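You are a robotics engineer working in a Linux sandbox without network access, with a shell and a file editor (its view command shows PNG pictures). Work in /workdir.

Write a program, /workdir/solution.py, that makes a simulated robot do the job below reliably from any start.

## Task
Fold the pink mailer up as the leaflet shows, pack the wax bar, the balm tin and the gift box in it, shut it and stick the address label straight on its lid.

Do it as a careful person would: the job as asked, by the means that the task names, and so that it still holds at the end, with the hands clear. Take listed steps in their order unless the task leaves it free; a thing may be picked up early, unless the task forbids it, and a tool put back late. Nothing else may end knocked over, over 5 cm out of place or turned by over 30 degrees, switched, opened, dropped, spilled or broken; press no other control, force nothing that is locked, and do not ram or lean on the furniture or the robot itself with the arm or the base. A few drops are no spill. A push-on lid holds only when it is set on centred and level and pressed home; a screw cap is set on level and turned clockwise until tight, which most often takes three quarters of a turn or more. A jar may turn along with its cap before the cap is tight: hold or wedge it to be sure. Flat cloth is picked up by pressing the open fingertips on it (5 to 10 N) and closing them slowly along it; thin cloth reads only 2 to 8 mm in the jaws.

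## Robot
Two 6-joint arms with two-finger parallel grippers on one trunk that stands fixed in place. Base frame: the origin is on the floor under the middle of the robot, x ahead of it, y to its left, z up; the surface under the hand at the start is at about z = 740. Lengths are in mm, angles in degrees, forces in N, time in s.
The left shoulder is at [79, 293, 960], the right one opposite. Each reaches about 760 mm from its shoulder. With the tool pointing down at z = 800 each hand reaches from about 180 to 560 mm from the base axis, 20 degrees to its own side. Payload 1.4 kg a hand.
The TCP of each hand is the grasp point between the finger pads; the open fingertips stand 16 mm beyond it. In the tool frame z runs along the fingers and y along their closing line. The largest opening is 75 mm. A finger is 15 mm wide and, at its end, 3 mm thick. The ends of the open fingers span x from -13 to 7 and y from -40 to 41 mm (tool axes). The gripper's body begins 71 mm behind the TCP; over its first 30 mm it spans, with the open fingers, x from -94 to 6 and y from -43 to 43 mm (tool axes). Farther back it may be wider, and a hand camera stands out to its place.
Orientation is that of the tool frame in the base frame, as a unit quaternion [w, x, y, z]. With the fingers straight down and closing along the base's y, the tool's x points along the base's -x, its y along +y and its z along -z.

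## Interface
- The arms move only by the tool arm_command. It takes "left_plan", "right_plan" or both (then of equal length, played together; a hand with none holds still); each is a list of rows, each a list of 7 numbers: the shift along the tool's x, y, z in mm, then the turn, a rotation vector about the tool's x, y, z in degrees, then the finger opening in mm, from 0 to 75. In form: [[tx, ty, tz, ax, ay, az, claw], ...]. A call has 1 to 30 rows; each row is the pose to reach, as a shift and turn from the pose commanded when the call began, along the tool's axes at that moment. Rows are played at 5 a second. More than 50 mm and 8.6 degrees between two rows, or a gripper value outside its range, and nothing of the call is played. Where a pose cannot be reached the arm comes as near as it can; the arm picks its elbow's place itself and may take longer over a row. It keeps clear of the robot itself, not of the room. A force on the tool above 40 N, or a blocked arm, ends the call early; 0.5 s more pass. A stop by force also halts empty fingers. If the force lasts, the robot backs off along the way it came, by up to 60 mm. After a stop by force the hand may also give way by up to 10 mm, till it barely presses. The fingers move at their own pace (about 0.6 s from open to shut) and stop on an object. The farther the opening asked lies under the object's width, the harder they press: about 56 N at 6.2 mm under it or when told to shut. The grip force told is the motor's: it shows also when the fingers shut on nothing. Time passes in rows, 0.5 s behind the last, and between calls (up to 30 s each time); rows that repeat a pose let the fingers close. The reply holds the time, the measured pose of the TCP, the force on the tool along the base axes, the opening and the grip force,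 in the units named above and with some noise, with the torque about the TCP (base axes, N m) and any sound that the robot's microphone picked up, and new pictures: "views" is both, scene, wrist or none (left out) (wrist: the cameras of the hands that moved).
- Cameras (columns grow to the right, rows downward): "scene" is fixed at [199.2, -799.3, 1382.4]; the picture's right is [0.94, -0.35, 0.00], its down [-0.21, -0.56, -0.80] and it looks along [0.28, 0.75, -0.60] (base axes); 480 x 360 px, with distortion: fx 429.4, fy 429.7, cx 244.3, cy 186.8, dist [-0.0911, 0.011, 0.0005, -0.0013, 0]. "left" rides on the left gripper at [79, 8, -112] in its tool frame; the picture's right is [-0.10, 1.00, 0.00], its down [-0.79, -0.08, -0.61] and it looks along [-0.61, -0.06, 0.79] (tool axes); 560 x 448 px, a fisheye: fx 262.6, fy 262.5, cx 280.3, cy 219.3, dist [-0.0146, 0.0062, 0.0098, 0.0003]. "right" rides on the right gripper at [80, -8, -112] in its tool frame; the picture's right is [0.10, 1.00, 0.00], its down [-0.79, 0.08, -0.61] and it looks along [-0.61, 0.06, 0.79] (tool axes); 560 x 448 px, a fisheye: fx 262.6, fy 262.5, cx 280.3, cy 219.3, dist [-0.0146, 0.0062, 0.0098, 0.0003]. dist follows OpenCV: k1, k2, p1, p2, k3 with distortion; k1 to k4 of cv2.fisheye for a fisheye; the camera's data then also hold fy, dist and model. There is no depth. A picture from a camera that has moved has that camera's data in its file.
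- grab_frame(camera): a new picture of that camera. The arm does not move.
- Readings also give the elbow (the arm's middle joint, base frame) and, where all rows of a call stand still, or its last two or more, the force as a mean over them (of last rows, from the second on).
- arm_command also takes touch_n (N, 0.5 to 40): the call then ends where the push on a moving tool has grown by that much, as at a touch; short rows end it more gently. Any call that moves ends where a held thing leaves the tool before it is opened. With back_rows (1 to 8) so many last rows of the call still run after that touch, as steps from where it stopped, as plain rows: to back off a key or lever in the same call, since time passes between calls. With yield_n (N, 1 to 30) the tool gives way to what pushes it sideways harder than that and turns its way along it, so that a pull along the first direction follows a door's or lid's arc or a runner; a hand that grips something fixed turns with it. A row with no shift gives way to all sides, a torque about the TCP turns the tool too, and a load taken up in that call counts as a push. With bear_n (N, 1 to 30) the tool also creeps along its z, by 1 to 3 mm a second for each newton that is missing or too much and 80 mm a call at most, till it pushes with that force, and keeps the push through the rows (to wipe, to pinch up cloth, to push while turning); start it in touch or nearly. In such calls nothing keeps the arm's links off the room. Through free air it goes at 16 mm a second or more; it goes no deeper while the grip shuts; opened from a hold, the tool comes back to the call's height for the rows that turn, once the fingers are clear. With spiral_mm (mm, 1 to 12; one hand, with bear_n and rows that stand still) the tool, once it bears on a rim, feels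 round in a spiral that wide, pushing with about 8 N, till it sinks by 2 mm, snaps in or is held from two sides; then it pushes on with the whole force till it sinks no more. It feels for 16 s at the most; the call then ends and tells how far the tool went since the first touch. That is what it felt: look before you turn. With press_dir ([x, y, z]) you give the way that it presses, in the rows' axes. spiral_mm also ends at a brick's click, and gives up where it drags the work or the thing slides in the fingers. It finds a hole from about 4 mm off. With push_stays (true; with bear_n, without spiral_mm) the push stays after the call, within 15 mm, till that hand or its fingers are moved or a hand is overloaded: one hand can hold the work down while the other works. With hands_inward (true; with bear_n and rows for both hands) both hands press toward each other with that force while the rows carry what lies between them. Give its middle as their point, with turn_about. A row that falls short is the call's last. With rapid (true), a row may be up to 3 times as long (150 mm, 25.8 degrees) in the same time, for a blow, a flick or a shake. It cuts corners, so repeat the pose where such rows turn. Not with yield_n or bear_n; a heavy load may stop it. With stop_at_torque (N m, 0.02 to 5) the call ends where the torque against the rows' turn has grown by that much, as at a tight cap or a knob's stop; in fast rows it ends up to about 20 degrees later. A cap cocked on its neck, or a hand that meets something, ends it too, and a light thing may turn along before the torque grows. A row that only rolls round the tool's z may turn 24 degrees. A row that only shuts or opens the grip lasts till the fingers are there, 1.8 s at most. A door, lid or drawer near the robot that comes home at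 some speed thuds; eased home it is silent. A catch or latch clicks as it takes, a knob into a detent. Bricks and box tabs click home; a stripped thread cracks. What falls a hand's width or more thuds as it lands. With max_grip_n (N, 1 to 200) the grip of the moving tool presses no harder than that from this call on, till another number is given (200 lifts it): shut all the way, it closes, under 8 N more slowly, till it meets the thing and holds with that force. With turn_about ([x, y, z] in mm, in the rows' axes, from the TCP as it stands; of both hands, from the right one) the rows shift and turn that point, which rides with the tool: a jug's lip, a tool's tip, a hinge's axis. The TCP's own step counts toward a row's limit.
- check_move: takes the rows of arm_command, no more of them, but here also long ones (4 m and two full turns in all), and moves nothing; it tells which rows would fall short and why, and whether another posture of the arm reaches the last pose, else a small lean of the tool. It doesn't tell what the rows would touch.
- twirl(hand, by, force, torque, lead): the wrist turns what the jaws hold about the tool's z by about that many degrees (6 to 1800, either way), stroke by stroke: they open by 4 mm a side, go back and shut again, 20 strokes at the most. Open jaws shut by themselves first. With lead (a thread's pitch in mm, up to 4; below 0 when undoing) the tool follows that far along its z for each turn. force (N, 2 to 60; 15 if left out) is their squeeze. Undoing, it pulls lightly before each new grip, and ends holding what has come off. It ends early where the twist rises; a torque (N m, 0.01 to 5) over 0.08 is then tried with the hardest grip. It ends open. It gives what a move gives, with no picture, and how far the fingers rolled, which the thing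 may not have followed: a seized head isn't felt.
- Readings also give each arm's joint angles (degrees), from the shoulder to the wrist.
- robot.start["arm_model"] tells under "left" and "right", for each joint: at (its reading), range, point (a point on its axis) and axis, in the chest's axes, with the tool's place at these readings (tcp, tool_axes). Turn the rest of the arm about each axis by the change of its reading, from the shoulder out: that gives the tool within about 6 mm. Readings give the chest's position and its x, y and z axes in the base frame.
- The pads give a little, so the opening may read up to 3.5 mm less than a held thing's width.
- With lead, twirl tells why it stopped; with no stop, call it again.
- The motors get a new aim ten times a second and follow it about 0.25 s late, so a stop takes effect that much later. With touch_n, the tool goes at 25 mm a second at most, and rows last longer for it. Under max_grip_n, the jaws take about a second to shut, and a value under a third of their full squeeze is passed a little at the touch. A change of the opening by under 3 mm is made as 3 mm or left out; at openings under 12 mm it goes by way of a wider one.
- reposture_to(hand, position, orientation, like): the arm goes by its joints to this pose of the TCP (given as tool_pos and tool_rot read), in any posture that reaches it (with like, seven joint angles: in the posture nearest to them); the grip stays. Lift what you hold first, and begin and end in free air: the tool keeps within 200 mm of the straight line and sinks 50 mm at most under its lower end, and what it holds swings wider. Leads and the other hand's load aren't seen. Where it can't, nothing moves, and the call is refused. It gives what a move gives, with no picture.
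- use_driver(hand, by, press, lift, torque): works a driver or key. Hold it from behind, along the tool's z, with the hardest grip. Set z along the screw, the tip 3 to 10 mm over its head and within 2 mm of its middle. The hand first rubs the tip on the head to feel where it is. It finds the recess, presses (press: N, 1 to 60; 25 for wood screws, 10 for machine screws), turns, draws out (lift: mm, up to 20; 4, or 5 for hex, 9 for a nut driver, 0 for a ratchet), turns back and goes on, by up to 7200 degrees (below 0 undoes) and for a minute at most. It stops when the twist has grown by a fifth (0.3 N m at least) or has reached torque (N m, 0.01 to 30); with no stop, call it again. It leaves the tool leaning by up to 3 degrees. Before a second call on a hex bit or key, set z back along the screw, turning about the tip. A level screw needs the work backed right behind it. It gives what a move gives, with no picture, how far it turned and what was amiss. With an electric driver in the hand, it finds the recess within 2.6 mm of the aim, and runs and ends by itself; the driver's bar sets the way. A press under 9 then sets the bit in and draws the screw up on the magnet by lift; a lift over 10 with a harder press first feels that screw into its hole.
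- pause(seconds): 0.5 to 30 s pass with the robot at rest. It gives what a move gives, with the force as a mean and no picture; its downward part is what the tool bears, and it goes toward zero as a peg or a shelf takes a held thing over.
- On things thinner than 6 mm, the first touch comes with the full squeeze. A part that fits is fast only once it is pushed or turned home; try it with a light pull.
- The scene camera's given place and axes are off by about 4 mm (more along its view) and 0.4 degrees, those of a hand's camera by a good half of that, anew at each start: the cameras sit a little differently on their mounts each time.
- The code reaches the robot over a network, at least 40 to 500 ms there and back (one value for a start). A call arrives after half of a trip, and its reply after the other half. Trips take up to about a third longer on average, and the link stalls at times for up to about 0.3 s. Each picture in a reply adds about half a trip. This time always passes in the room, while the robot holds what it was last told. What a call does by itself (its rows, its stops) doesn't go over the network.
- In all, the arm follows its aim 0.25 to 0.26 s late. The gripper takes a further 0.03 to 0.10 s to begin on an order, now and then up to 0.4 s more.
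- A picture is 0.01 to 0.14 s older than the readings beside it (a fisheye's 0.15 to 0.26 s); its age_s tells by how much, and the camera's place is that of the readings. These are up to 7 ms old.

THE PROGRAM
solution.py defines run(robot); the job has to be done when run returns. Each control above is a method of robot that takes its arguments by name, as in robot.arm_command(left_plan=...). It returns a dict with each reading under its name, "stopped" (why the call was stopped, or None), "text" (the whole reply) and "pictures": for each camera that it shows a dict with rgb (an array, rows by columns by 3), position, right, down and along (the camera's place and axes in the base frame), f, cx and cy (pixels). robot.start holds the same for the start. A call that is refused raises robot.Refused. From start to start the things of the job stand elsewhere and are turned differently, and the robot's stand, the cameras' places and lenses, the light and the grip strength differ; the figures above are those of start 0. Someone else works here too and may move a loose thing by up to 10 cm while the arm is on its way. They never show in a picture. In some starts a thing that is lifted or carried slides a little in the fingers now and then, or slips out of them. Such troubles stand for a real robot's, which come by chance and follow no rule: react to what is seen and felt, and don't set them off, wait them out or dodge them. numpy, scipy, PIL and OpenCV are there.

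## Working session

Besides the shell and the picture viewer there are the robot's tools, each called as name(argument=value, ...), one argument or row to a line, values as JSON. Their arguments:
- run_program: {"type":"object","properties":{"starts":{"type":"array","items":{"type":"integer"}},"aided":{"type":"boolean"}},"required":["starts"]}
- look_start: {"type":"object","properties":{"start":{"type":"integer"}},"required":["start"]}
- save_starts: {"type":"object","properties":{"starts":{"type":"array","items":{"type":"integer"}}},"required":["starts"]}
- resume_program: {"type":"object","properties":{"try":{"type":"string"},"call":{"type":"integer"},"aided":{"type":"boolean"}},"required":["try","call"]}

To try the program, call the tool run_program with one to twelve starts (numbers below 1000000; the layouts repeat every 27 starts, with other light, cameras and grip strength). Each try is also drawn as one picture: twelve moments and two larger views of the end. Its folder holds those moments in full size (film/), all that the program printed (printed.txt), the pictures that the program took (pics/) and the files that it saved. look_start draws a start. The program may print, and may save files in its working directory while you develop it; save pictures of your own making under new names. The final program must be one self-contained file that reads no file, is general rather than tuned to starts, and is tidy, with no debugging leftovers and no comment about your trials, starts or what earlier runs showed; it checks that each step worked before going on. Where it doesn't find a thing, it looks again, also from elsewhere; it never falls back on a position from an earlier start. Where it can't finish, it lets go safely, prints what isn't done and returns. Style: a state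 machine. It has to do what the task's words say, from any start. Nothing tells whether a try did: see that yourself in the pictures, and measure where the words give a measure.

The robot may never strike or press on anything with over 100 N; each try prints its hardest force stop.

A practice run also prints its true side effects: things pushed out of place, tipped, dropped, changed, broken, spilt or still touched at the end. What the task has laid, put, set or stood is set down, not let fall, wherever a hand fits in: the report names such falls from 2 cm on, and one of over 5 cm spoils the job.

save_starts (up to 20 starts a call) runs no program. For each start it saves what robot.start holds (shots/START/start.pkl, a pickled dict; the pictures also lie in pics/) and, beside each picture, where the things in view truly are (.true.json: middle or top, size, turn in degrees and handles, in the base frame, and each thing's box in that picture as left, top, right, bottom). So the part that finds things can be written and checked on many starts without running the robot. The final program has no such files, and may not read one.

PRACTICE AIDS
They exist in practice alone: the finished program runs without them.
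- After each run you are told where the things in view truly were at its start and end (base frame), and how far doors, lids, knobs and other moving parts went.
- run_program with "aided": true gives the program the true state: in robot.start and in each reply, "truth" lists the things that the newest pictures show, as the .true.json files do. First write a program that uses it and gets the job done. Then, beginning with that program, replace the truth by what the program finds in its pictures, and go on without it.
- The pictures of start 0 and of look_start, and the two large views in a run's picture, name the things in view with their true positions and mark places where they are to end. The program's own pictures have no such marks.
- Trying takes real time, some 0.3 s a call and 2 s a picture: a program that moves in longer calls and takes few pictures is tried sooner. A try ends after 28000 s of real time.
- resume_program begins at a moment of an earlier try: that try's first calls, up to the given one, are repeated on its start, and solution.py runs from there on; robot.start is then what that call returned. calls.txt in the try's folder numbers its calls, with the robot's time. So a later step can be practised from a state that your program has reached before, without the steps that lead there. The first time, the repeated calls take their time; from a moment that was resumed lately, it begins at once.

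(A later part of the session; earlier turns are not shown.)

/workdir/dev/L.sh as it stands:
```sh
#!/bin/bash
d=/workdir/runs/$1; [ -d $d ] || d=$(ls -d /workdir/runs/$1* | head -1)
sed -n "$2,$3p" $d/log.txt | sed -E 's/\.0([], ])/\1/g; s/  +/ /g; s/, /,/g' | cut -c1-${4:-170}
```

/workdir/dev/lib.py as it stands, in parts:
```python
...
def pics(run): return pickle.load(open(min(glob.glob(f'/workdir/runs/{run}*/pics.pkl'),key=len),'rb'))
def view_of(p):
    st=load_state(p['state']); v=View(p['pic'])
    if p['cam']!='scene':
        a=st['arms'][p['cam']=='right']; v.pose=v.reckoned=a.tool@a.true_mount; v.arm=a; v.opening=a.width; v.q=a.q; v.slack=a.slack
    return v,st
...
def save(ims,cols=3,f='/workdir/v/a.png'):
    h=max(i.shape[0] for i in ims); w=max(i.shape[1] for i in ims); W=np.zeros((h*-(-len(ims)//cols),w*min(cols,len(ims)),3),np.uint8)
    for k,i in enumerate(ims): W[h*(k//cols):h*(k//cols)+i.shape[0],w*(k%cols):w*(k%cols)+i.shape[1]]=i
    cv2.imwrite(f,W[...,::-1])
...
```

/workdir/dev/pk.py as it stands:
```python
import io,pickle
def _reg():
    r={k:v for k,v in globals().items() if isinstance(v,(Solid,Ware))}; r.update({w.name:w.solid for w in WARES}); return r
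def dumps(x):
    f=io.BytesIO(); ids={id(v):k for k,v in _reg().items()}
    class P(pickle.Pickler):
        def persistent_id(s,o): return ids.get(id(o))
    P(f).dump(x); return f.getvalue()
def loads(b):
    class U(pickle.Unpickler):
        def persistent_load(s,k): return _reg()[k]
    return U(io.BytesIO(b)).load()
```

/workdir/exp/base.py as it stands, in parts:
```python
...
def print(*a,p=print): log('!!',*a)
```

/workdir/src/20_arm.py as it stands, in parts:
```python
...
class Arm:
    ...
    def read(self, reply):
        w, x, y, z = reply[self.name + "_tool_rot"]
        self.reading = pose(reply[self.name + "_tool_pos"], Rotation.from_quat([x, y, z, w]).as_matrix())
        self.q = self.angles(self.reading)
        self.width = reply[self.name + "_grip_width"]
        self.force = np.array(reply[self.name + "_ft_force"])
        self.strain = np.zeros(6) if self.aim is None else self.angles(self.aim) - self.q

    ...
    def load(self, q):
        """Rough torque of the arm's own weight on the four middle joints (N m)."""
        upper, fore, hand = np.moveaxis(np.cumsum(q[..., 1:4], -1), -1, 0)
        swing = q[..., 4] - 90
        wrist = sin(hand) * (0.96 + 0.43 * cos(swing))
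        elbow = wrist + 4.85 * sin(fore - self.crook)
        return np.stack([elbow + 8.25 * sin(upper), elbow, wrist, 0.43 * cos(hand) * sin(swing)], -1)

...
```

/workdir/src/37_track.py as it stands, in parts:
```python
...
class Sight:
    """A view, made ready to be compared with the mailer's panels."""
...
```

```bash
cd /workdir && cat src/50_job.py && ls runs/133_start286 | head -20
```

```text
# ---------------------------------------------------------------- finding things

CALIBRATION_POSES = [       # place over the blank, yaw, pitch and lean, for the left hand
    (-40, 130, 130, -30, 0, 0), (-80, 20, 110, 15, 20, -20), (-30, -20, 70, -45, 5, 10),
    (60, 30, 120, -110, 25, 20), (130, 90, 80, -130, 0, 25), (40, 60, 60, -60, 35, -5),
    (-100, 60, 70, -20, -10, -10), (10, 150, 70, -85, 15, 0)]


class Finder(Careful):

    def __init__(self, robot):
        super().__init__(robot)
        self.locked = set()     # the folds that can no longer move
        self.wares = {}         # the wares' poses
        self.packed = set()
        self.label = None       # the label's pose on the feeder
        self.table_edge = None  # the table reaches at least this near
        self.attempt = 0        # how often the present step has failed

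    def hand(self, *where, **how):
        """A hand's pose, given in the mailer's frame."""
        return self.box @ hand_pose(*where, **how)

    def lookout(self, arm):
        """A hand's pose for overlooking the mailer; it is higher while the tuck flap stands out at the top."""
        high = self.angles.get("tuck", 0) > 30 and self.angles["lid"] < 60
        middle = on_table(*self.box[:2, 3], np.clip(heading(self.box), -20, 20))
        return self.reachable(arm, middle @ hand_pose((-25, arm.side * 150, 175 + 50 * high), -arm.side * 65, 45))

    def find_mailer(self):
        for x, y, yaw in ((310, 170, -35), (420, 260, -10), (330, 300, 25)):
            for arm in sorted(self.arms, key=lambda arm: arm.side * arm.reading[1, 3]):
                self.reposture(arm, self.reachable(arm, hand_pose((x, arm.side * y, 950), arm.side * yaw, 5)))
            scene = View(self.robot.grab_frame(camera="scene")["pictures"]["scene"])
            self.box, share = find_blank([scene, *map(self.look, self.arms)])
            log('blank', self.box[:3, 3], heading(self.box), share)
            if share > 0.5:
                return
        raise Trouble("the flat mailer is not to be seen")

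    def calibrate(self):
        """Learn where the hands truly are, from how their cameras see the blank."""
        views = {arm: [] for arm in self.arms}
        for arm, other in (self.arms, self.arms[::-1]):
            inward = max(arm.side * self.box[1, 3] - 50, 0)
            for i, (x, y, z, yaw, pitch, lean) in enumerate(CALIBRATION_POSES):
                tool = hand_pose(self.box[:3, 3] + (x, arm.side * (y - inward), z), arm.side * yaw, pitch, arm.side * lean)
                aside = hand_pose((330, other.side * 400, 930), other.side * 10, 10)
                self.swing({arm: self.reachable(arm, tool), other: aside}, {arm: 0 if i % 3 == 2 else 75})
                views[arm].append(self.look(arm))
            self.move(arm, shift(z=70) @ arm.goal)
        self.swing({arm: self.lookout(arm) for arm in self.arms})
        mounts, fits = {}, []
        for arm, seen in views.items():
            seen.append(self.look(arm))
            fits += [(view, *fit) for view in seen if (fit := camera_over_blank(view, self.box))]
            arm.mount = arm.mount @ nudge(np.mean([difference(arm.mount, view.told_mount) for view in seen], 0))
            mounts[arm] = mount_from_fingers(arm, seen)
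        self.box, misfit = calibrate_arms(self.arms, fits, mounts, self.box)
        places = [Tracker([self.sight(arm)], self.box, {}, PANELS).fit(()).box for arm in self.arms]
        log('calibrated', len(fits), misfit, self.box[:3, 3], heading(self.box), difference(*places))
        if len(fits) < 14 or misfit > 1.8 + 0.4 * self.attempt or np.abs(difference(*places)).max() > 8:
            for arm in self.arms:
                arm.errors = Arm.ERROR_MEAN
            raise Trouble("the pictures of the blank do not agree")

    def sight(self, viewer):
        """A new picture from a hand's camera, with all that may hide something in it."""
        solids = [at for arm in self.arms for name, at in arm_solids(arm, arm.tool, arm.width).items()
                  if name not in arm.held and (arm is not viewer or name not in ("camera", "wrist", "wrist motor"))]
        return Sight(self.look(viewer), solids)

    def track(self, unsure=()):
        """See where the mailer stands and how it is folded; the unsure folds may be at any angle."""
        sights = [self.sight(arm) for arm in self.arms if np.linalg.norm((arm.tool - self.box)[:2, 3]) < 260]
        if not sights:
            raise Trouble("the mailer is out of sight")
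        for sight in sights:
            sight.disregard([(CONTENTS, self.box)] * bool(self.packed)
                            + [(solid, arm.tool @ at) for arm in self.arms for solid, at in arm.held.values()])
        fit = Tracker(sights, self.box, self.angles, self.locked).fit(unsure)
        self.tracked(fit)
        if fit.share() < 0.75 - 0.08 * self.attempt:
            raise Trouble("the mailer does not look as it should")
        self.box, self.angles, self.touched = fit.box, fit.angles, set()

    def inspect(self, *arms, unsure=()):
        """Take free hands to where they overlook the mailer, and see how it stands."""
        for _ in range(2):
            before = self.box
            for arm in arms:
                if np.abs(difference(arm.goal, self.lookout(arm))).max() > 15:
                    self.reach(arm, self.lookout(arm), 75)
            self.track(unsure)
            if np.abs(difference(before, self.box)).max() < 25:
                return

    def survey(self, arm, *places):
        """Sights of the table round the places, one after the other."""
        for x, y in places:
            tool = hand_pose((np.clip(x - 40, 280, 480), np.clip(y, -480, 480), TABLE_Z + 190), 0, 10)
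            with suppress(NoRoom):
                self.reach(arm, self.reachable(arm, tool), 75)
                yield self.sight(arm)

    def beside_mailer(self, side):
        return [self.box[:2, 3] + (x, side * y) for x, y in ((70, 340), (-50, 300), (160, 380), (40, 470), (-60, 170), (120, 190))]

    def locate(self, sights, ware):
        """Note where a ware lies, if the sights show it."""
        for colour in (ware.colour, partial(ware.colour, tint=26)):
            at, match = find_ware(sights, ware, colour)
            if match < 0.56:
                continue
            at, share = fit_outline(sights, colour, ware.coloured, at @ shift(z=-ware.size[2]),
                                    (20, 20, 0.5, 0, 0, 0 if ware.round else 15))
            self.located(ware, at, match, share)
            if share > 0.55:
                self.wares[ware], self.things[ware.name] = at, (ware.solid, at)
                return True
        return False

    def find_wares(self, wares, *likely):
        for sight in self.survey(self.left, *likely, *self.beside_mailer(1)):
            wares = [ware for ware in wares if not self.locate([sight], ware)]
            if not wares:
                return
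        raise Trouble(f"the {wares[0].name} is not to be seen")

    def locate_label(self, sight, near):
        """Note where the label lies on the feeder, if the sight shows it near a pose."""
        at, share = fit_outline([sight], paper, LABEL_CORNERS, near, (20, 20, 0.5, 0, 0, 15))
        self.located(None, at, 0, share)
        if share > 0.4:
            self.label = on_table(*at[:2, 3], heading(at), FEEDER_Z)
            self.things.update(feeder=(FEEDER, self.label), label=(LABEL, self.label))
        return share > 0.4

    def find_label(self):
        likely = [] if self.label is None else [self.label[:2, 3] + (40, 0)]
        for sight in self.survey(self.right, *likely, *self.beside_mailer(-1)):
            near, match = find_feeder([sight])
            if match > 1.15 and self.locate_label(sight, near):
                return
        raise Trouble("the label is not to be seen on its feeder")
calls.txt
film
film.png
log.txt
pics
pics.pkl
printed.txt
solution.py
state_None.pkl
state_end.pkl
state_finding_the_mailer+.pkl
state_finding_the_mailer.pkl
```

```bash
cd /workdir && cat src/37_track.py && cat dev/lib.py
```

```text
# ---------------------------------------------------------------- seeing how the mailer stands

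def _panel_map():
    """The number of the panel at each half millimetre of the blank."""
    grid = np.stack(np.meshgrid(*[np.arange(-300, 300, 0.5) + 0.25] * 2, indexing="ij"), -1)
    return sum(inside(panel[3], grid) * (i + 1) for i, panel in enumerate(PANELS.values())).astype(np.int8) - 1


PANEL_MAP = _panel_map()
RIM = np.vstack([edge_samples(panel[3]) for panel in PANELS.values()])
RIM_PANEL = np.hstack([[i] * len(edge_samples(panel[3])) for i, panel in enumerate(PANELS.values())])


def stacked(frame, angles):
    return np.array(list(panel_poses(frame, angles).values()))


def resting_angles(name):
    """The angles at which a fold may be found."""
    most = {"front": 89, "back": 89, "outer": 77, "tuck": 141}.get(name.split()[-1], 109)
    return np.arange(-48 if name == "lid" else -32 * name.endswith("front ear"), most, 4)


def nearness(view, solids):
    """For each pixel, how far off the nearest of the solids is."""
    result = np.full(view.light.shape, 1e4, np.float32)
    clouds = [apply(inverse(view.pose) @ at, solid.points) for solid, at in solids]
    for cloud in sorted(clouds, key=lambda cloud: -np.linalg.norm(cloud, axis=1).min()):
        ahead = cloud[cloud[:, 2] > 0]
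        if len(ahead) > 2:
            cv2.fillConvexPoly(result, cv2.convexHull(view.lens(ahead).astype(np.int32)), np.linalg.norm(cloud, axis=1).min())
    return cv2.erode(result, np.ones((7, 7)))


class Sight:
    """A view, made ready to be compared with the mailer's panels."""

    STRIDE = 3

    def __init__(self, view, obstacles):
        self.view, self.free = view, nearness(view, obstacles)
        red, green, blue = np.moveaxis(cv2.GaussianBlur(view.unclipped, (0, 0), 0.7), -1, 0)
        rosy = (red + blue - 2 * green) / (red + green + blue + 30)
        self.card = (ramp(rosy, 0.03, 0.08) * ramp((blue - green) / (red + 10), -0.14, -0.08)
                     * ramp(red - blue, 0, 10) * ramp(red, 40, 60))
        browned = ramp(rosy, 0.08, 0.13) * (red > blue)     # card that is lit by the table, or something else
        self.other = (1 - np.max([self.card, browned, view.dazzled], 0)) * ramp(view.light, 45, 65)
        self.shade = np.log(view.light + 15)
        pixels = np.argwhere((self.free > 120)[::self.STRIDE, ::self.STRIDE])[:, ::-1] * self.STRIDE
        votes = sample(self.card - self.other, pixels, 0)
        self.pixels, self.votes = pixels[votes != 0], votes[votes != 0] * self.STRIDE**2
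        self.rays = view.rays(self.pixels) @ view.pose[:3, :3]
        self.reach = sample(self.free, self.pixels, 0)

    def disregard(self, solids):
        self.free = np.minimum(self.free, nearness(self.view, solids))
        self.reach = sample(self.free, self.pixels, 0)

    def depths(self, poses, rays):
        """How far off the rays (in the camera's frame) meet each panel."""
        cameras = (inverse(poses) @ self.view.pose).astype(np.float32)
        origin, way = cameras[:, :3, 3:], cameras[:, :3, :3] @ rays.T.astype(np.float32)
        depth = (CARD * (origin[:, 2] > CARD / 2) - origin[:, 2]) / (way[:, 2] + 1e-9)
        i, j = np.clip(2 * (origin[:, :2] + depth[:, None] * way[:, :2]) + 600, 0, 1199).astype(int).transpose(1, 0, 2)
        return np.where((depth > 0) & (PANEL_MAP[i, j] == np.arange(len(poses))[:, None]), depth, 1e5)

    def covered(self, poses):
        return self.votes[self.depths(poses, self.rays).min(0) < self.reach]

    def rim(self, poses):
        """Points, tangents and outward directions of the rims of the faces that are turned to the camera."""
        rim = RIM.copy()
        rim[:, 0, 2] = CARD * ((inverse(poses) @ self.view.pose)[RIM_PANEL, 2, 3] > CARD / 2)
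        points, along, outward = np.moveaxis(rim @ poses[RIM_PANEL, :3, :3].transpose(0, 2, 1), 1, 0)
        return points + poses[RIM_PANEL, :3, 3], along, outward

    def edges(self, poses, reach):
        """The rim points that should show: their numbers, where an edge was found, its normal and clarity, their length."""
        view, (points, along, outward) = self.view, self.rim(poses)
        local = apply(inverse(view.pose), points)
        distance, ray = np.linalg.norm(local, axis=1), unit(local)
        aside = unit(np.cross(ray, along @ view.pose[:3, :3]))
        slant = (aside * (outward @ view.pose[:3, :3])).sum(1)
        within, beyond = [self.depths(poses, unit(ray + k * aside * np.sign(slant)[:, None])) for k in (-0.012, 0.012)]
        pixels, normals = edge_normals(view, points, along, outward)
        neighbours = np.r_[distance, np.inf][cKDTree(pixels).query(pixels, 12, distance_upper_bound=5)[1]]
        which = np.flatnonzero((within.argmin(0) == RIM_PANEL) & (within.min(0) < 1e4) & (distance > 70)
                               & (neighbours.min(1) > distance - 25)
                               & (beyond.min(0) > distance + 6 + 0.02 * distance / (np.abs(slant) + 0.01))
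                               & (distance < sample(self.free, pixels, 0)) & (ray[:, 2] > 0.55))
        pixels, normals = pixels[which], normals[which]
        line = across(pixels, normals, reach)
        card = sample(self.card, line, 0)
        ending = np.maximum(fall(sample(view.pink, line)), 0) / 0.07
        shading = np.abs(fall(sample(self.shade, line))) / 0.22
        shading *= np.where(beyond.min(0)[which, None] < 1e4, reach < 7, 1 - card[:, 10:])
        offset, clarity = strongest(np.hypot(ending, shading) * card[:, :-10])
        length = np.linalg.norm(view.project((points + 4 * along)[which]) - pixels, axis=1)
        return which, pixels + normals * offset[:, None], normals, clarity, np.minimum(length, 6)

    def score(self, poses):
        """How well the picture bears the panels out, as an area in pixels."""
        *_, clarity, length = self.edges(poses, 2.5)
        return self.covered(poses).sum() + 5 * length @ (ramp(clarity, 0.25, 0.75) - 0.55)


class Tracker:
    """Fits the mailer's place and folds to pictures, beginning with what is expected."""

    def __init__(self, sights, box, angles, locked):
        self.sights, self.box, self.angles = sights, box, dict(angles)
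        self.expected = {name: angles.get(name, 0.0) for name in PANELS if name not in ("floor", *locked)}

    def overlap(self, box):
        return sum(sight.covered(stacked(box, self.angles)).sum() for sight in self.sights)

    def share(self):
        """The share of card in what should show card."""
        votes = np.hstack([sight.covered(stacked(self.box, self.angles)) for sight in self.sights])
        return votes[votes > 0].sum() / (np.abs(votes).sum() + 100)

    def slide(self, *sizes):
        moves = [shift(x) for x in (-1, 1)] + [shift(y=y) for y in (-1, 1)] + [turn(Z, a) for a in (-0.5, 0.5)]
        best = self.overlap(self.box)
        for size in sizes:
            for _ in range(8):
                options = [self.box @ np.linalg.matrix_power(move, size) for move in moves]
                scores = [self.overlap(box) for box in options]
                if max(scores) <= best:
                    break
                best, self.box = max(scores), options[np.argmax(scores)]

    def swing(self, name, options):
        def merit(angle):
            poses = stacked(self.box, {**self.angles, name: angle})
            sunk = TABLE_Z - self.sights[0].rim(poses)[0][:, 2].min()
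            return (sum(sight.score(poses) for sight in self.sights) - 100 * max(sunk - 4, 0)
                    - min(5 * abs(angle - self.expected[name]), 250))

        if name.endswith("outer") and self.angles.get(name.replace("outer", "inner"), 0) < 15:
            options = np.minimum(options, 50)       # unless it is rolled, a side wall springs back that far
        self.angles[name] = max(options, key=merit)

    def refine(self, reach):
        """Least squares on the edges; each camera may be a little off, too."""
        names, found = list(self.expected), []
        for sight in self.sights:
            which, pixels, normals, clarity, length = sight.edges(stacked(self.box, self.angles), reach)
            found.append((which, pixels, normals * (np.sqrt(length / 4) * ramp(clarity, 0.35, 0.8))[:, None]))

        def misses(x):
            self.box = on_table(*x[:3])
            self.angles.update(zip(names, x[3:]))
            poses, parts = stacked(self.box, self.angles), []
            for sight, six, (which, pixels, normals) in zip(self.sights, x[3 + len(names):].reshape(-1, 6), found):
                sight.view.pose = sight.view.reckoned @ nudge(six)
                parts.append(((sight.view.project(sight.rim(poses)[0][which]) - pixels) * normals).sum(1))
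            return np.hstack(parts) / (0.6 + 0.25 * reach)

        start = np.r_[self.box[:2, 3], heading(self.box), [self.angles.get(name, 0.0) for name in names],
                      np.ravel([difference(sight.view.reckoned, sight.view.pose) for sight in self.sights])]
        folds = [self.expected[name] if abs(angle - self.expected[name]) < 6 else angle for name, angle in zip(names, start[3:])]
        mean = np.r_[start[:3], folds, np.zeros(6 * len(self.sights))]
        spread = np.r_[10, 10, 4, [4 if abs(angle) > 3 else 0.5 for angle in folds],
                       np.ravel([np.repeat((1.0, 0.25), 3) * (3 if sight.view.arm.holding else 1) for sight in self.sights])]
        misses(settle(misses, start, mean, spread, 0.7, 2)[0])

    def fit(self, unsure):
        self.slide(*((24, 12, 6, 3) if self.share() < 0.85 else (6, 3)))
        for name in self.expected:
            if name in unsure:
                self.swing(name, resting_angles(name))
        self.slide(3)
        for reach in (8, 5):
            self.refine(reach)
        for name in self.expected:
            angle = self.angles[name]
            if name in unsure:
                self.swing(name, np.r_[angle, resting_angles(name)])
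            elif abs(angle) > 3:
                self.swing(name, angle + np.r_[0, -12:13:6])
        for reach in (5, 3, 2.5):
            self.refine(reach)
        return self
import glob,pickle,sys,os
os.environ.update(OMP_NUM_THREADS='1',OPENBLAS_NUM_THREADS='1')
exec(''.join(open(f).read() for f in sorted(glob.glob('/workdir/src/*.py'))))
exec(open('/workdir/dev/pk.py').read())
np.set_printoptions(precision=1,suppress=True,linewidth=200)
log=print
def load_state(b):
    st=loads(b); arms=[Arm.__new__(Arm),Arm.__new__(Arm)]
    for a,d in zip(arms,st.pop('_arms')): a.__dict__.update(d)
    st['arms']=arms; return st
def pics(run): return pickle.load(open(min(glob.glob(f'/workdir/runs/{run}*/pics.pkl'),key=len),'rb'))
def view_of(p):
    st=load_state(p['state']); v=View(p['pic'])
    if p['cam']!='scene':
        a=st['arms'][p['cam']=='right']; v.pose=v.reckoned=a.tool@a.true_mount; v.arm=a; v.opening=a.width; v.q=a.q; v.slack=a.slack
    return v,st
def draw_solids(im,v,solids,col,s=1):
    for n,(so,at) in solids.items():
        p=apply(at,so.points); k=apply(inverse(v.pose),p)[:,2]>5
        if k.sum()<3: continue
        h=cv2.convexHull(((v.project(p[k])+.5)*s-.5).astype(np.float32)); cv2.polylines(im,[np.round(h).astype(np.int32)],True,col,1,cv2.LINE_AA)
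def bright(v,s=1,g=.6): return cv2.resize((255*(v.rgb/255)**g).astype(np.uint8),None,fx=s,fy=s,interpolation=cv2.INTER_CUBIC)
def save(ims,cols=3,f='/workdir/v/a.png'):
    h=max(i.shape[0] for i in ims); w=max(i.shape[1] for i in ims); W=np.zeros((h*-(-len(ims)//cols),w*min(cols,len(ims)),3),np.uint8)
    for k,i in enumerate(ims): W[h*(k//cols):h*(k//cols)+i.shape[0],w*(k%cols):w*(k%cols)+i.shape[1]]=i
    cv2.imwrite(f,W[...,::-1])
def why(j,arm,stops):
    an=dict(j.angles); op=arm.opening; o=j.other(arm); out=[]
    for i,s in enumerate(stops):
        an.update(s.angles); op=op if s.opening is None else s.opening; S=arm_solids(arm,s.tool,op); M=mailer_solids(j.box,an); F={k:S.pop(k) for k in list(S) if k[:3] in('tip','fin')}
        q=arm.motor_angles(s.tool); e=np.r_[np.minimum(q-arm.limits[:,0],arm.limits[:,1]-q),q[2]-arm.crook-14]
        g1=gap({**S,**F},{**{'o '+k:v for k,v in arm_solids(o,o.goal,o.opening).items()},**PLATFORM}); g2=gap(S,{**M,**TABLE,**j.things}); g3=gap(F,{**{k:v for k,v in M.items() if k not in s.angles and apply(v[1],v[0].middle)[2]>745},**j.things})
        out+=[(round(3*(e.min()-3)),'joint',int(e.argmin()),i),(round(g1[0]-8),*g1[1:],i),(round(g2[0]),*g2[1:],i),(round(g3[0]+6),*g3[1:],i)]
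    seen={}
    for x in sorted(out,key=lambda x:x[0]): seen.setdefault(x[1:3],x)
    return [x for x in seen.values() if x[0]<12][:3]
Arm.held={}
Arm.holding=False
def job_at(run,mark):
    n,st,truth,ang=loads(open(min(glob.glob(f'/workdir/runs/{run}*/state_{mark}.pkl'),key=len),'rb').read())
    j=Machine.__new__(Machine); j.__dict__.update(load_state(dumps(st))); j.left,j.right=j.arms; return j
def job_pic(run,n):
    p=[p for p in pics(run) if p['n']==n][0]
    j=Machine.__new__(Machine); j.__dict__.update(load_state(p['state'])); j.left,j.right=j.arms; return j
def show_moves(j):
    def together(ways,**k):
        for arm,stops in ways.items():
            stops=[s if isinstance(s,Stop) else Stop(s) for s in stops]
            print('   room',why(j,arm,stops))
            for s in stops:
                w=arm.opening if s.opening is None else s.opening
                print(arm.name[0],*apply(inverse(j.box)@s.tool,np.array([HEEL+w/2*Y,HEEL-w/2*Y])).round(),round(w),np.round(s.push,1),round(arm.margin(s.tool)))
            arm.wanted,arm.opening=arm.motor_angles(s.tool),w
    j.together=j.steer=together; j.note=j.call=j.press=j.unpin=j.grip=lambda *a,**k:None
    j.reach=lambda arm,t,w=None: together({arm:[Stop(t,w)]})
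```

```bash
cd /workdir && cat > dev/t92.py <<'E'
exec(open('dev/lib.py').read())
P=pics('133_start286')
print([(p['n'],p['cam']) for p in P][:40])
E
python3 dev/t92.py; cat src/15_view.py; dev/L.sh 133_start286 1 30 200
```

```text
[(3, 'scene'), (4, 'left'), (5, 'right'), (7, 'left'), (9, 'left'), (11, 'left'), (13, 'left'), (15, 'left'), (17, 'left'), (19, 'left'), (21, 'left'), (24, 'right'), (26, 'right'), (28, 'right'), (30, 'right'), (32, 'right'), (34, 'right'), (36, 'right'), (38, 'right'), (41, 'left'), (42, 'right'), (43, 'left'), (44, 'right'), (47, 'scene'), (48, 'left'), (49, 'right'), (51, 'left'), (53, 'left'), (55, 'left'), (57, 'left'), (59, 'left'), (61, 'left'), (63, 'left'), (65, 'left'), (68, 'right'), (70, 'right'), (72, 'right'), (74, 'right'), (76, 'right'), (78, 'right')]

# ---------------------------------------------------------------- pictures

def ramp(values, low, high):
    return np.clip((values - low) / (high - low), 0, 1)


def unclipped(rgb):
    """A picture in which overexposed card has been given back the red that was cut off, and where no colour is left."""
    red, green, blue = np.moveaxis(cv2.GaussianBlur(rgb, (0, 0), 0.7), -1, 0)
    warm, least = red > blue + 30, np.minimum(green, blue)
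    clipped = ramp(red, 244, 251) * float(ramp(np.sum(red[warm] > 248) / (warm.sum() + 1), 0.04, 0.1))
    lost = clipped * ramp(red - green, 3, 8) * np.maximum(1.4 * least - red, 0)
    return rgb + lost[..., None] * np.float32(X), clipped * ramp(least, 238, 245)


class View:
    """A picture with the lens and the pose of its camera."""

    def __init__(self, picture):
        self.rgb = np.asarray(picture["rgb"], np.float32)
        u, _, v = np.linalg.svd(np.array([picture["right"], picture["down"], picture["along"]], float).T)
        self.pose = pose(picture["position"], u @ v)
        self.focal = np.array([picture["f"], picture.get("fy", picture["f"])])
        self.centre = np.array([picture["cx"], picture["cy"]])
        self.k = np.r_[np.asarray(picture.get("dist", []), float), np.zeros(5)]
        self.fisheye = picture.get("model") == "fisheye"
        self.light = self.rgb.mean(-1)
        self.unclipped, self.dazzled = unclipped(self.rgb)
        red, green, blue = np.moveaxis(self.unclipped, -1, 0)
        self.pink = (red + blue - 2 * green) / (3 * self.light + 30)

    def lens(self, points):
        """Pixels of points given in the camera's frame."""
        k = self.k
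        if self.fisheye:
            radius = np.hypot(points[..., 0], points[..., 1]) + 1e-9
            angle = np.arctan2(radius, points[..., 2])
            s = np.minimum(angle, 1.6)**2
            gain = angle * (1 + s * (k[0] + s * (k[1] + s * (k[2] + s * k[3])))) / radius
            return points[..., :2] * gain[..., None] * self.focal + self.centre
        x, y = np.moveaxis(points[..., :2] / np.maximum(points[..., 2:], 1e-3), -1, 0)
        s = np.minimum(x * x + y * y, 2)
        gain = 1 + s * (k[0] + s * (k[1] + s * k[4]))
        return np.stack([x * gain + 2 * k[2] * x * y + k[3] * (s + 2 * x * x),
                         y * gain + 2 * k[3] * x * y + k[2] * (s + 2 * y * y)], -1) * self.focal + self.centre

    def project(self, points):
        return self.lens((np.asarray(points, float) - self.pose[:3, 3]) @ self.pose[:3, :3])

    def rays(self, pixels):
        """Directions in the base frame that pixels look along."""
        guess = (np.asarray(pixels, float) - self.centre) / self.focal
        for _ in range(8):
            if self.fisheye:
                angle = np.linalg.norm(guess, axis=-1, keepdims=True) + 1e-9
                ray = np.concatenate([guess * np.sin(angle) / angle, np.cos(angle)], -1)
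            else:
                ray = np.concatenate([guess, np.ones_like(guess[..., :1])], -1)
            guess = guess + (pixels - self.lens(ray)) / self.focal
        return unit(ray) @ self.pose[:3, :3].T


def sample(image, pixels, outside=np.nan):
    return map_coordinates(image, [pixels[..., 1], pixels[..., 0]], order=1, cval=outside)


def edge_normals(view, points, along, outward):
    """Pixels of points on edges, and the edges' outward normals in the picture."""
    pixels = view.project(points)
    normals = unit(view.project(points + 0.5 * along) - pixels)[:, ::-1] * [1, -1]
    sign = np.sign(((view.project(points + 0.5 * outward) - pixels) * normals).sum(1))
    return pixels, normals * sign[:, None]


def across(pixels, normals, reach):
    """Pixels at half-pixel steps along the normals."""
    return pixels[:, None] + normals[:, None] * np.arange(-reach - 3, reach + 3.1, 0.5)[:, None]


def fall(profiles):
    """How much the values fall at each place of the profiles."""
    weights = [-0.08, -0.17, -0.27, -0.29, -0.19, 0, 0.19, 0.29, 0.27, 0.17, 0.08]
    count = profiles.shape[1] - 10
    return -np.nan_to_num(sum(w * profiles[:, i:i + count] for i, w in enumerate(weights)))


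def strongest(scores):
    """Offset (pixels) and height of the highest peak in each row."""
    before, here, after = scores[:, :-2], scores[:, 1:-1], scores[:, 2:]
    peaks = np.where((here >= before) & (here > after), here, 0)
    at = np.arange(len(scores)), peaks.argmax(1)
    fine = 0.5 * (after[at] - before[at]) / np.maximum(2 * here[at] - before[at] - after[at], 1e-9)
    return (at[1] + np.clip(fine, -1, 1) - (here.shape[1] - 1) / 2) / 2, peaks[at]


def find_flat(votes, layers, z, yaws, cell=4.0):
    """Where a flat pattern matches the votes of some pictures best, and how well.

    votes holds pairs of a view and an image; layers holds pairs of outlines and their value.
    """
    half = int(max(np.linalg.norm(np.vstack(outlines)[:, :2], axis=1).max() for outlines, _ in layers) / cell) + 1
    xs, ys = [np.arange(low - half * cell, high + half * cell, cell) for low, high in ((170, 760), (-620, 620))]
    grid = np.stack([*np.meshgrid(xs, ys, indexing="ij"), np.full((len(xs), len(ys)), z)], -1)
    plan = np.clip(sum(sample(image, view.project(grid), 0) for view, image in votes), -1, 1).astype(np.float32)
    matches = []
    for yaw in yaws:
        shape = np.zeros((2 * half + 1, 2 * half + 1), np.float32)
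        for outlines, value in layers:
            for outline in outlines:
                cv2.fillPoly(shape, [np.round(apply(turn(Z, yaw), outline)[:, 1::-1] / cell + half).astype(np.int32)], value)
        _, score, _, (j, i) = cv2.minMaxLoc(cv2.matchTemplate(plan, shape, cv2.TM_CCORR))
        matches.append((on_table(xs[i + half], ys[j + half], yaw, z), score / shape[shape > 0].sum()))
    return max(matches, key=lambda match: match[1])


def settle(residuals, start, mean, spread, scale, rounds=3):
    """Robust least squares with a prior; gives the values and their information."""
    x = np.array(start, float)
    prior = 1 / np.asarray(spread, float)**2
    for _ in range(rounds):
        e = residuals(x)
        slopes = np.stack([(residuals(x + d) - e) / 0.01 for d in np.eye(len(x)) * 0.01], 1)
        weighted = slopes.T / (1 + (e / scale)**2)
        information = weighted @ slopes + np.diag(prior)
        x -= np.linalg.solve(information, weighted @ e + prior * (x - mean))
    return x, information

blank [462. -56. 740.] 21 0.64
calibrated 15 1.03 [463.1 -56. 740. ] 20.57 [-169.2 52.6 0. 0. 0. 28.2]

!! Trouble while finding the mailer: the pictures of the blank do not agree.
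== mark finding_the_mailer 44 t 72.2
blank [454. -44. 740.] 21 0.82
calibrated 14 0.82 [462.7 -56.9 740. ] 20.67 [-161.4 68.4 0. 0. 0. 30.5]

!! Trouble while finding the mailer: the pictures of the blank do not agree.
== mark finding_the_mailer+ 88 t 146.7
blank [458. -44. 740.] 21 0.66
calibrated 15 1.02 [462.9 -57.2 740. ] 20.52 [-168.8 75.2 0. 0. 0. 30.1]

!! Trouble while finding the mailer: the pictures of the blank do not agree.
!! Not done: finding the mailer,and the steps after it.
== mark None 132 t 222.1
== mark end 132 t 222.1
real 212.3 cpu 10.04 pics 69
```

```bash
cd /workdir && cat > dev/t92.py <<'E'
exec(open('dev/lib.py').read())
P={p['n']:p for p in pics('133_start286')}
ims=[]
for n in (43,44):
    v,st=view_of(P[n]); s=Sight(v,[])
    ims.append(v.rgb.astype(np.uint8))
    ims.append((np.stack([s.card,s.other,v.dazzled],-1)*255).astype(np.uint8))
save(ims,2)
E
python3 dev/t92.py
```

```text
(no output)
```

View /workdir/v/a.png

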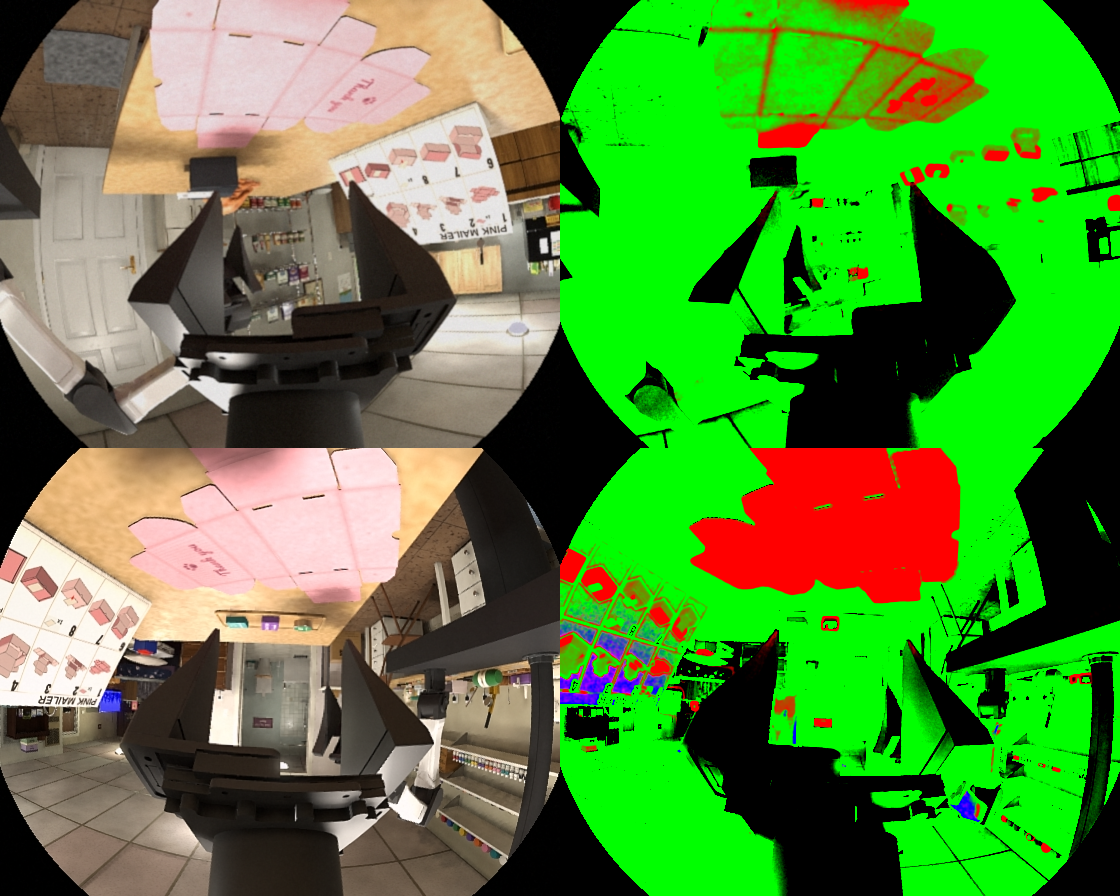

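```bash
cd /workdir && cat > dev/t92.py <<'E'
exec(open('dev/lib.py').read())
P={p['n']:p for p in pics('133_start286')}
np.set_printoptions(precision=3)
for n,pts in ((43,[(190,70),(250,70),(250,20),(330,40),(400,80),(220,140),(130,150),(450,60),(430,150),(80,250)]),(44,[(300,80),(350,100),(180,90),(430,80),(100,40)])):
    v,st=view_of(P[n]); b=cv2.GaussianBlur(v.rgb,(0,0),2)
    print(n,np.percentile(v.rgb.reshape(-1,3),[90,97,99,99.9],axis=0).T.tolist())
    for x,y in pts: print('  ',x,y,b[y,x].round(),round(float(cv2.GaussianBlur(v.pink,(0,0),2)[y,x]),3))
ims=[]
for n in (3,4,7,9,11,13,15,17,19):
    v,st=view_of(P[n]); ims.append(cv2.resize(v.rgb.astype(np.uint8),None,fx=.6,fy=.6,interpolation=cv2.INTER_AREA))
save(ims,3)
E
python3 dev/t92.py; grep -n "pink\|\.card\b" src/*.py | grep -v "^src/37\|^src/15"
```

```text
43 [[230.0, 232.0, 233.0, 236.0], [209.0, 227.0, 229.0, 231.0], [209.0, 224.0, 228.0, 230.0]]
   190 70 [231. 211. 213.] 0.033
   250 70 [229. 209. 211.] 0.033
   250 20 [230. 209. 212.] 0.033
   330 40 [228. 200. 202.] 0.045
   400 80 [229. 190. 192.] 0.064
   220 140 [179. 119. 120.] 0.135
   130 150 [159. 122.  79.] -0.016
   450 60 [226. 181. 124.] -0.021
   430 150 [198. 150. 138.] 0.073
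   80 250 [190. 182. 169.] -0.009
44 [[255.0, 255.0, 255.0, 255.0], [221.0, 248.0, 250.0, 253.0], [217.0, 238.0, 244.0, 249.0]]
   300 80 [254. 218. 221.] 0.125
   350 100 [254. 206. 208.] 0.121
   180 90 [254. 201. 203.] 0.119
   430 80 [103.  75.  54.] 0.022
   100 40 [235. 186. 125.] -0.021
src/30_mailer.py:96:def pink_mask(view):
src/30_mailer.py:98:    return (cv2.GaussianBlur(view.pink, (0, 0), 0.8) > 0.065) & (red > blue) & (blue > 0.5 * red) & (red > 85)
src/30_mailer.py:103:    return find_flat([(view, np.where(pink_mask(view), 1.0, -1.0 * (view.light > 85))) for view in views],
src/30_mailer.py:107:def pink_edges(view, points, along, outward, reach):
src/30_mailer.py:108:    """Where pink ends near each edge point: pixels, normals and which were found."""
src/30_mailer.py:113:    offset, height = strongest(fall(sample(view.pink, line)) * not_the_hand * (light[:, :-10] > 60))
src/30_mailer.py:121:        pixels, normals, found = pink_edges(view, points, along, outward, reach)
```

View /workdir/v/a.png

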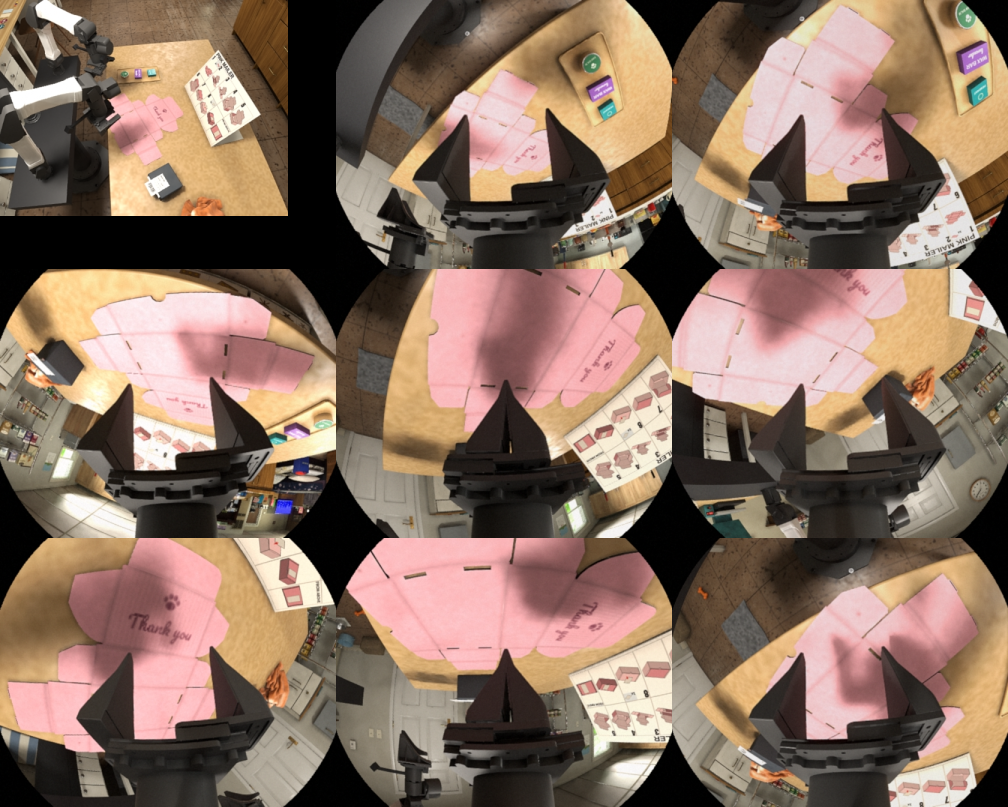

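```bash
cd /workdir && cat > dev/t93.py <<'E'
exec(open('dev/lib.py').read())
def stats(rgb):
    rgb=np.asarray(rgb,np.float32)
    red,green,blue=np.moveaxis(cv2.GaussianBlur(rgb,(0,0),.7),-1,0)
    top=np.percentile(red,99.5)
    near=red>top-8
    least=np.minimum(green,blue)
    pale=near&(red-green>8)&(blue>green-6)&(1.33*least>red)
    return int(top),int(near.mean()*100),round(pale.mean()*100,1)
for r in sys.argv[1:]:
  for d in sorted(glob.glob(f'runs/{r}*')):
    P=pickle.load(open(d+'/pics.pkl','rb'))
    for cam in('left','right'):
        S=np.array([stats(p['pic']['rgb']) for p in P if p['cam']==cam][:60:2])
        if not len(S): continue
        low=S[S[:,0]<250]
        print(d[5:],cam[0],'top',S[:,0].min(),np.median(S[:,0]),S[:,0].max(),'pale',S[:,2].max(),'| low-ceiling',len(low),'of',len(S),(low[:,2].max(),low[low[:,2].argmax(),0]) if len(low) else '')
E
python3 dev/t93.py 133 130 | sed 's/np.float64//g'; grep -n "unclipped\|dazzled" src/*.py | grep -v "^src/15"
```

```text
133_start270 l top 198.0 226.5 254.0 pale 0.1 | low-ceiling 28 of 30 ((0.1), (231.0))
133_start270 r top 242.0 254.0 254.0 pale 1.0 | low-ceiling 1 of 30 ((0.0), (242.0))
133_start271 l top 181.0 208.0 233.0 pale 0.1 | low-ceiling 30 of 30 ((0.1), (213.0))
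133_start271 r top 226.0 254.0 254.0 pale 0.9 | low-ceiling 7 of 30 ((0.0), (247.0))
133_start272 l top 204.0 239.5 254.0 pale 0.2 | low-ceiling 18 of 30 ((0.1), (234.0))
133_start272 r top 221.0 240.5 254.0 pale 0.1 | low-ceiling 26 of 30 ((0.1), (237.0))
133_start274 l top 229.0 254.0 254.0 pale 6.0 | low-ceiling 2 of 30 ((0.0), (248.0))
133_start274 r top 254.0 254.0 254.0 pale 3.3 | low-ceiling 0 of 30 
133_start275 l top 239.0 254.0 254.0 pale 19.0 | low-ceiling 2 of 30 ((0.0), (239.0))
133_start275 r top 251.0 254.0 254.0 pale 9.0 | low-ceiling 0 of 30 
133_start277 l top 233.0 254.0 254.0 pale 22.3 | low-ceiling 6 of 30 ((6.7), (249.0))
133_start277 r top 229.0 248.0 254.0 pale 8.7 | low-ceiling 16 of 30 ((3.2), (229.0))
133_start281 l top 233.0 249.0 254.0 pale 13.9 | low-ceiling 16 of 30 ((6.3), (241.0))
133_start281 r top 238.0 252.0 254.0 pale 5.6 | low-ceiling 10 of 30 ((5.6), (239.0))
133_start284 l top 175.0 220.5 246.0 pale 0.1 | low-ceiling 30 of 30 ((0.1), (181.0))
133_start284 r top 211.0 235.0 254.0 pale 0.0 | low-ceiling 29 of 30 ((0.0), (244.0))
133_start286 l top 231.0 241.0 254.0 pale 18.0 | low-ceiling 12 of 17 ((17.5), (240.0))
133_start286 r top 246.0 254.0 254.0 pale 12.9 | low-ceiling 1 of 17 ((2.3), (246.0))
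133_start295 l top 190.0 246.0 254.0 pale 0.2 | low-ceiling 19 of 30 ((0.1), (190.0))
133_start295 r top 254.0 254.0 254.0 pale 9.2 | low-ceiling 0 of 29 
130_start103 l top 254.0 254.0 254.0 pale 19.7 | low-ceiling 0 of 30 
130_start103 r top 244.0 254.0 254.0 pale 13.2 | low-ceiling 7 of 30 ((4.4), (247.0))
130_start133 l top 254.0 254.0 254.0 pale 23.8 | low-ceiling 0 of 12 
130_start133 r top 254.0 254.0 254.0 pale 11.4 | low-ceiling 0 of 12 
130_start201 l top 221.0 254.0 254.0 pale 12.1 | low-ceiling 6 of 30 ((0.0), (247.0))
130_start201 r top 216.0 247.0 254.0 pale 0.1 | low-ceiling 16 of 29 ((0.1), (233.0))
130_start206 l top 199.0 229.5 254.0 pale 0.4 | low-ceiling 26 of 28 ((0.4), (242.0))
130_start206 r top 195.0 241.0 254.0 pale 0.0 | low-ceiling 19 of 24 ((0.0), (221.0))
130_start21 l top 239.0 252.0 254.0 pale 0.1 | low-ceiling 3 of 13 ((0.0), (246.0))
130_start21 r top 229.0 254.0 254.0 pale 5.6 | low-ceiling 2 of 13 ((0.0), (229.0))
130_start213 l top 195.0 221.0 251.0 pale 0.1 | low-ceiling 29 of 30 ((0.1), (202.0))
130_start213 r top 206.0 238.0 254.0 pale 0.1 | low-ceiling 24 of 29 ((0.1), (231.0))
130_start222 l top 196.0 225.0 249.0 pale 0.1 | low-ceiling 30 of 30 ((0.1), (218.0))
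130_start222 r top 217.0 238.5 254.0 pale 0.4 | low-ceiling 25 of 30 ((0.1), (242.0))
130_start231 l top 244.0 254.0 254.0 pale 2.8 | low-ceiling 5 of 30 ((0.1), (244.0))
130_start231 r top 184.0 205.0 229.0 pale 0.0 | low-ceiling 30 of 30 ((0.0), (184.0))
130_start24 l top 226.0 254.0 254.0 pale 21.3 | low-ceiling 7 of 30 ((15.0), (248.0))
130_start24 r top 222.0 247.0 254.0 pale 14.9 | low-ceiling 19 of 29 ((14.9), (233.0))
130_start30 l top 196.0 244.5 254.0 pale 4.2 | low-ceiling 22 of 30 ((1.2), (246.0))
130_start30 r top 209.0 247.5 254.0 pale 0.4 | low-ceiling 17 of 30 ((0.1), (246.0))
src/30_mailer.py:97:    red, _, blue = np.moveaxis(view.unclipped, -1, 0)
src/37_track.py:44:        red, green, blue = np.moveaxis(cv2.GaussianBlur(view.unclipped, (0, 0), 0.7), -1, 0)
src/37_track.py:49:        self.other = (1 - np.max([self.card, browned, view.dazzled], 0)) * ramp(view.light, 45, 65)
```

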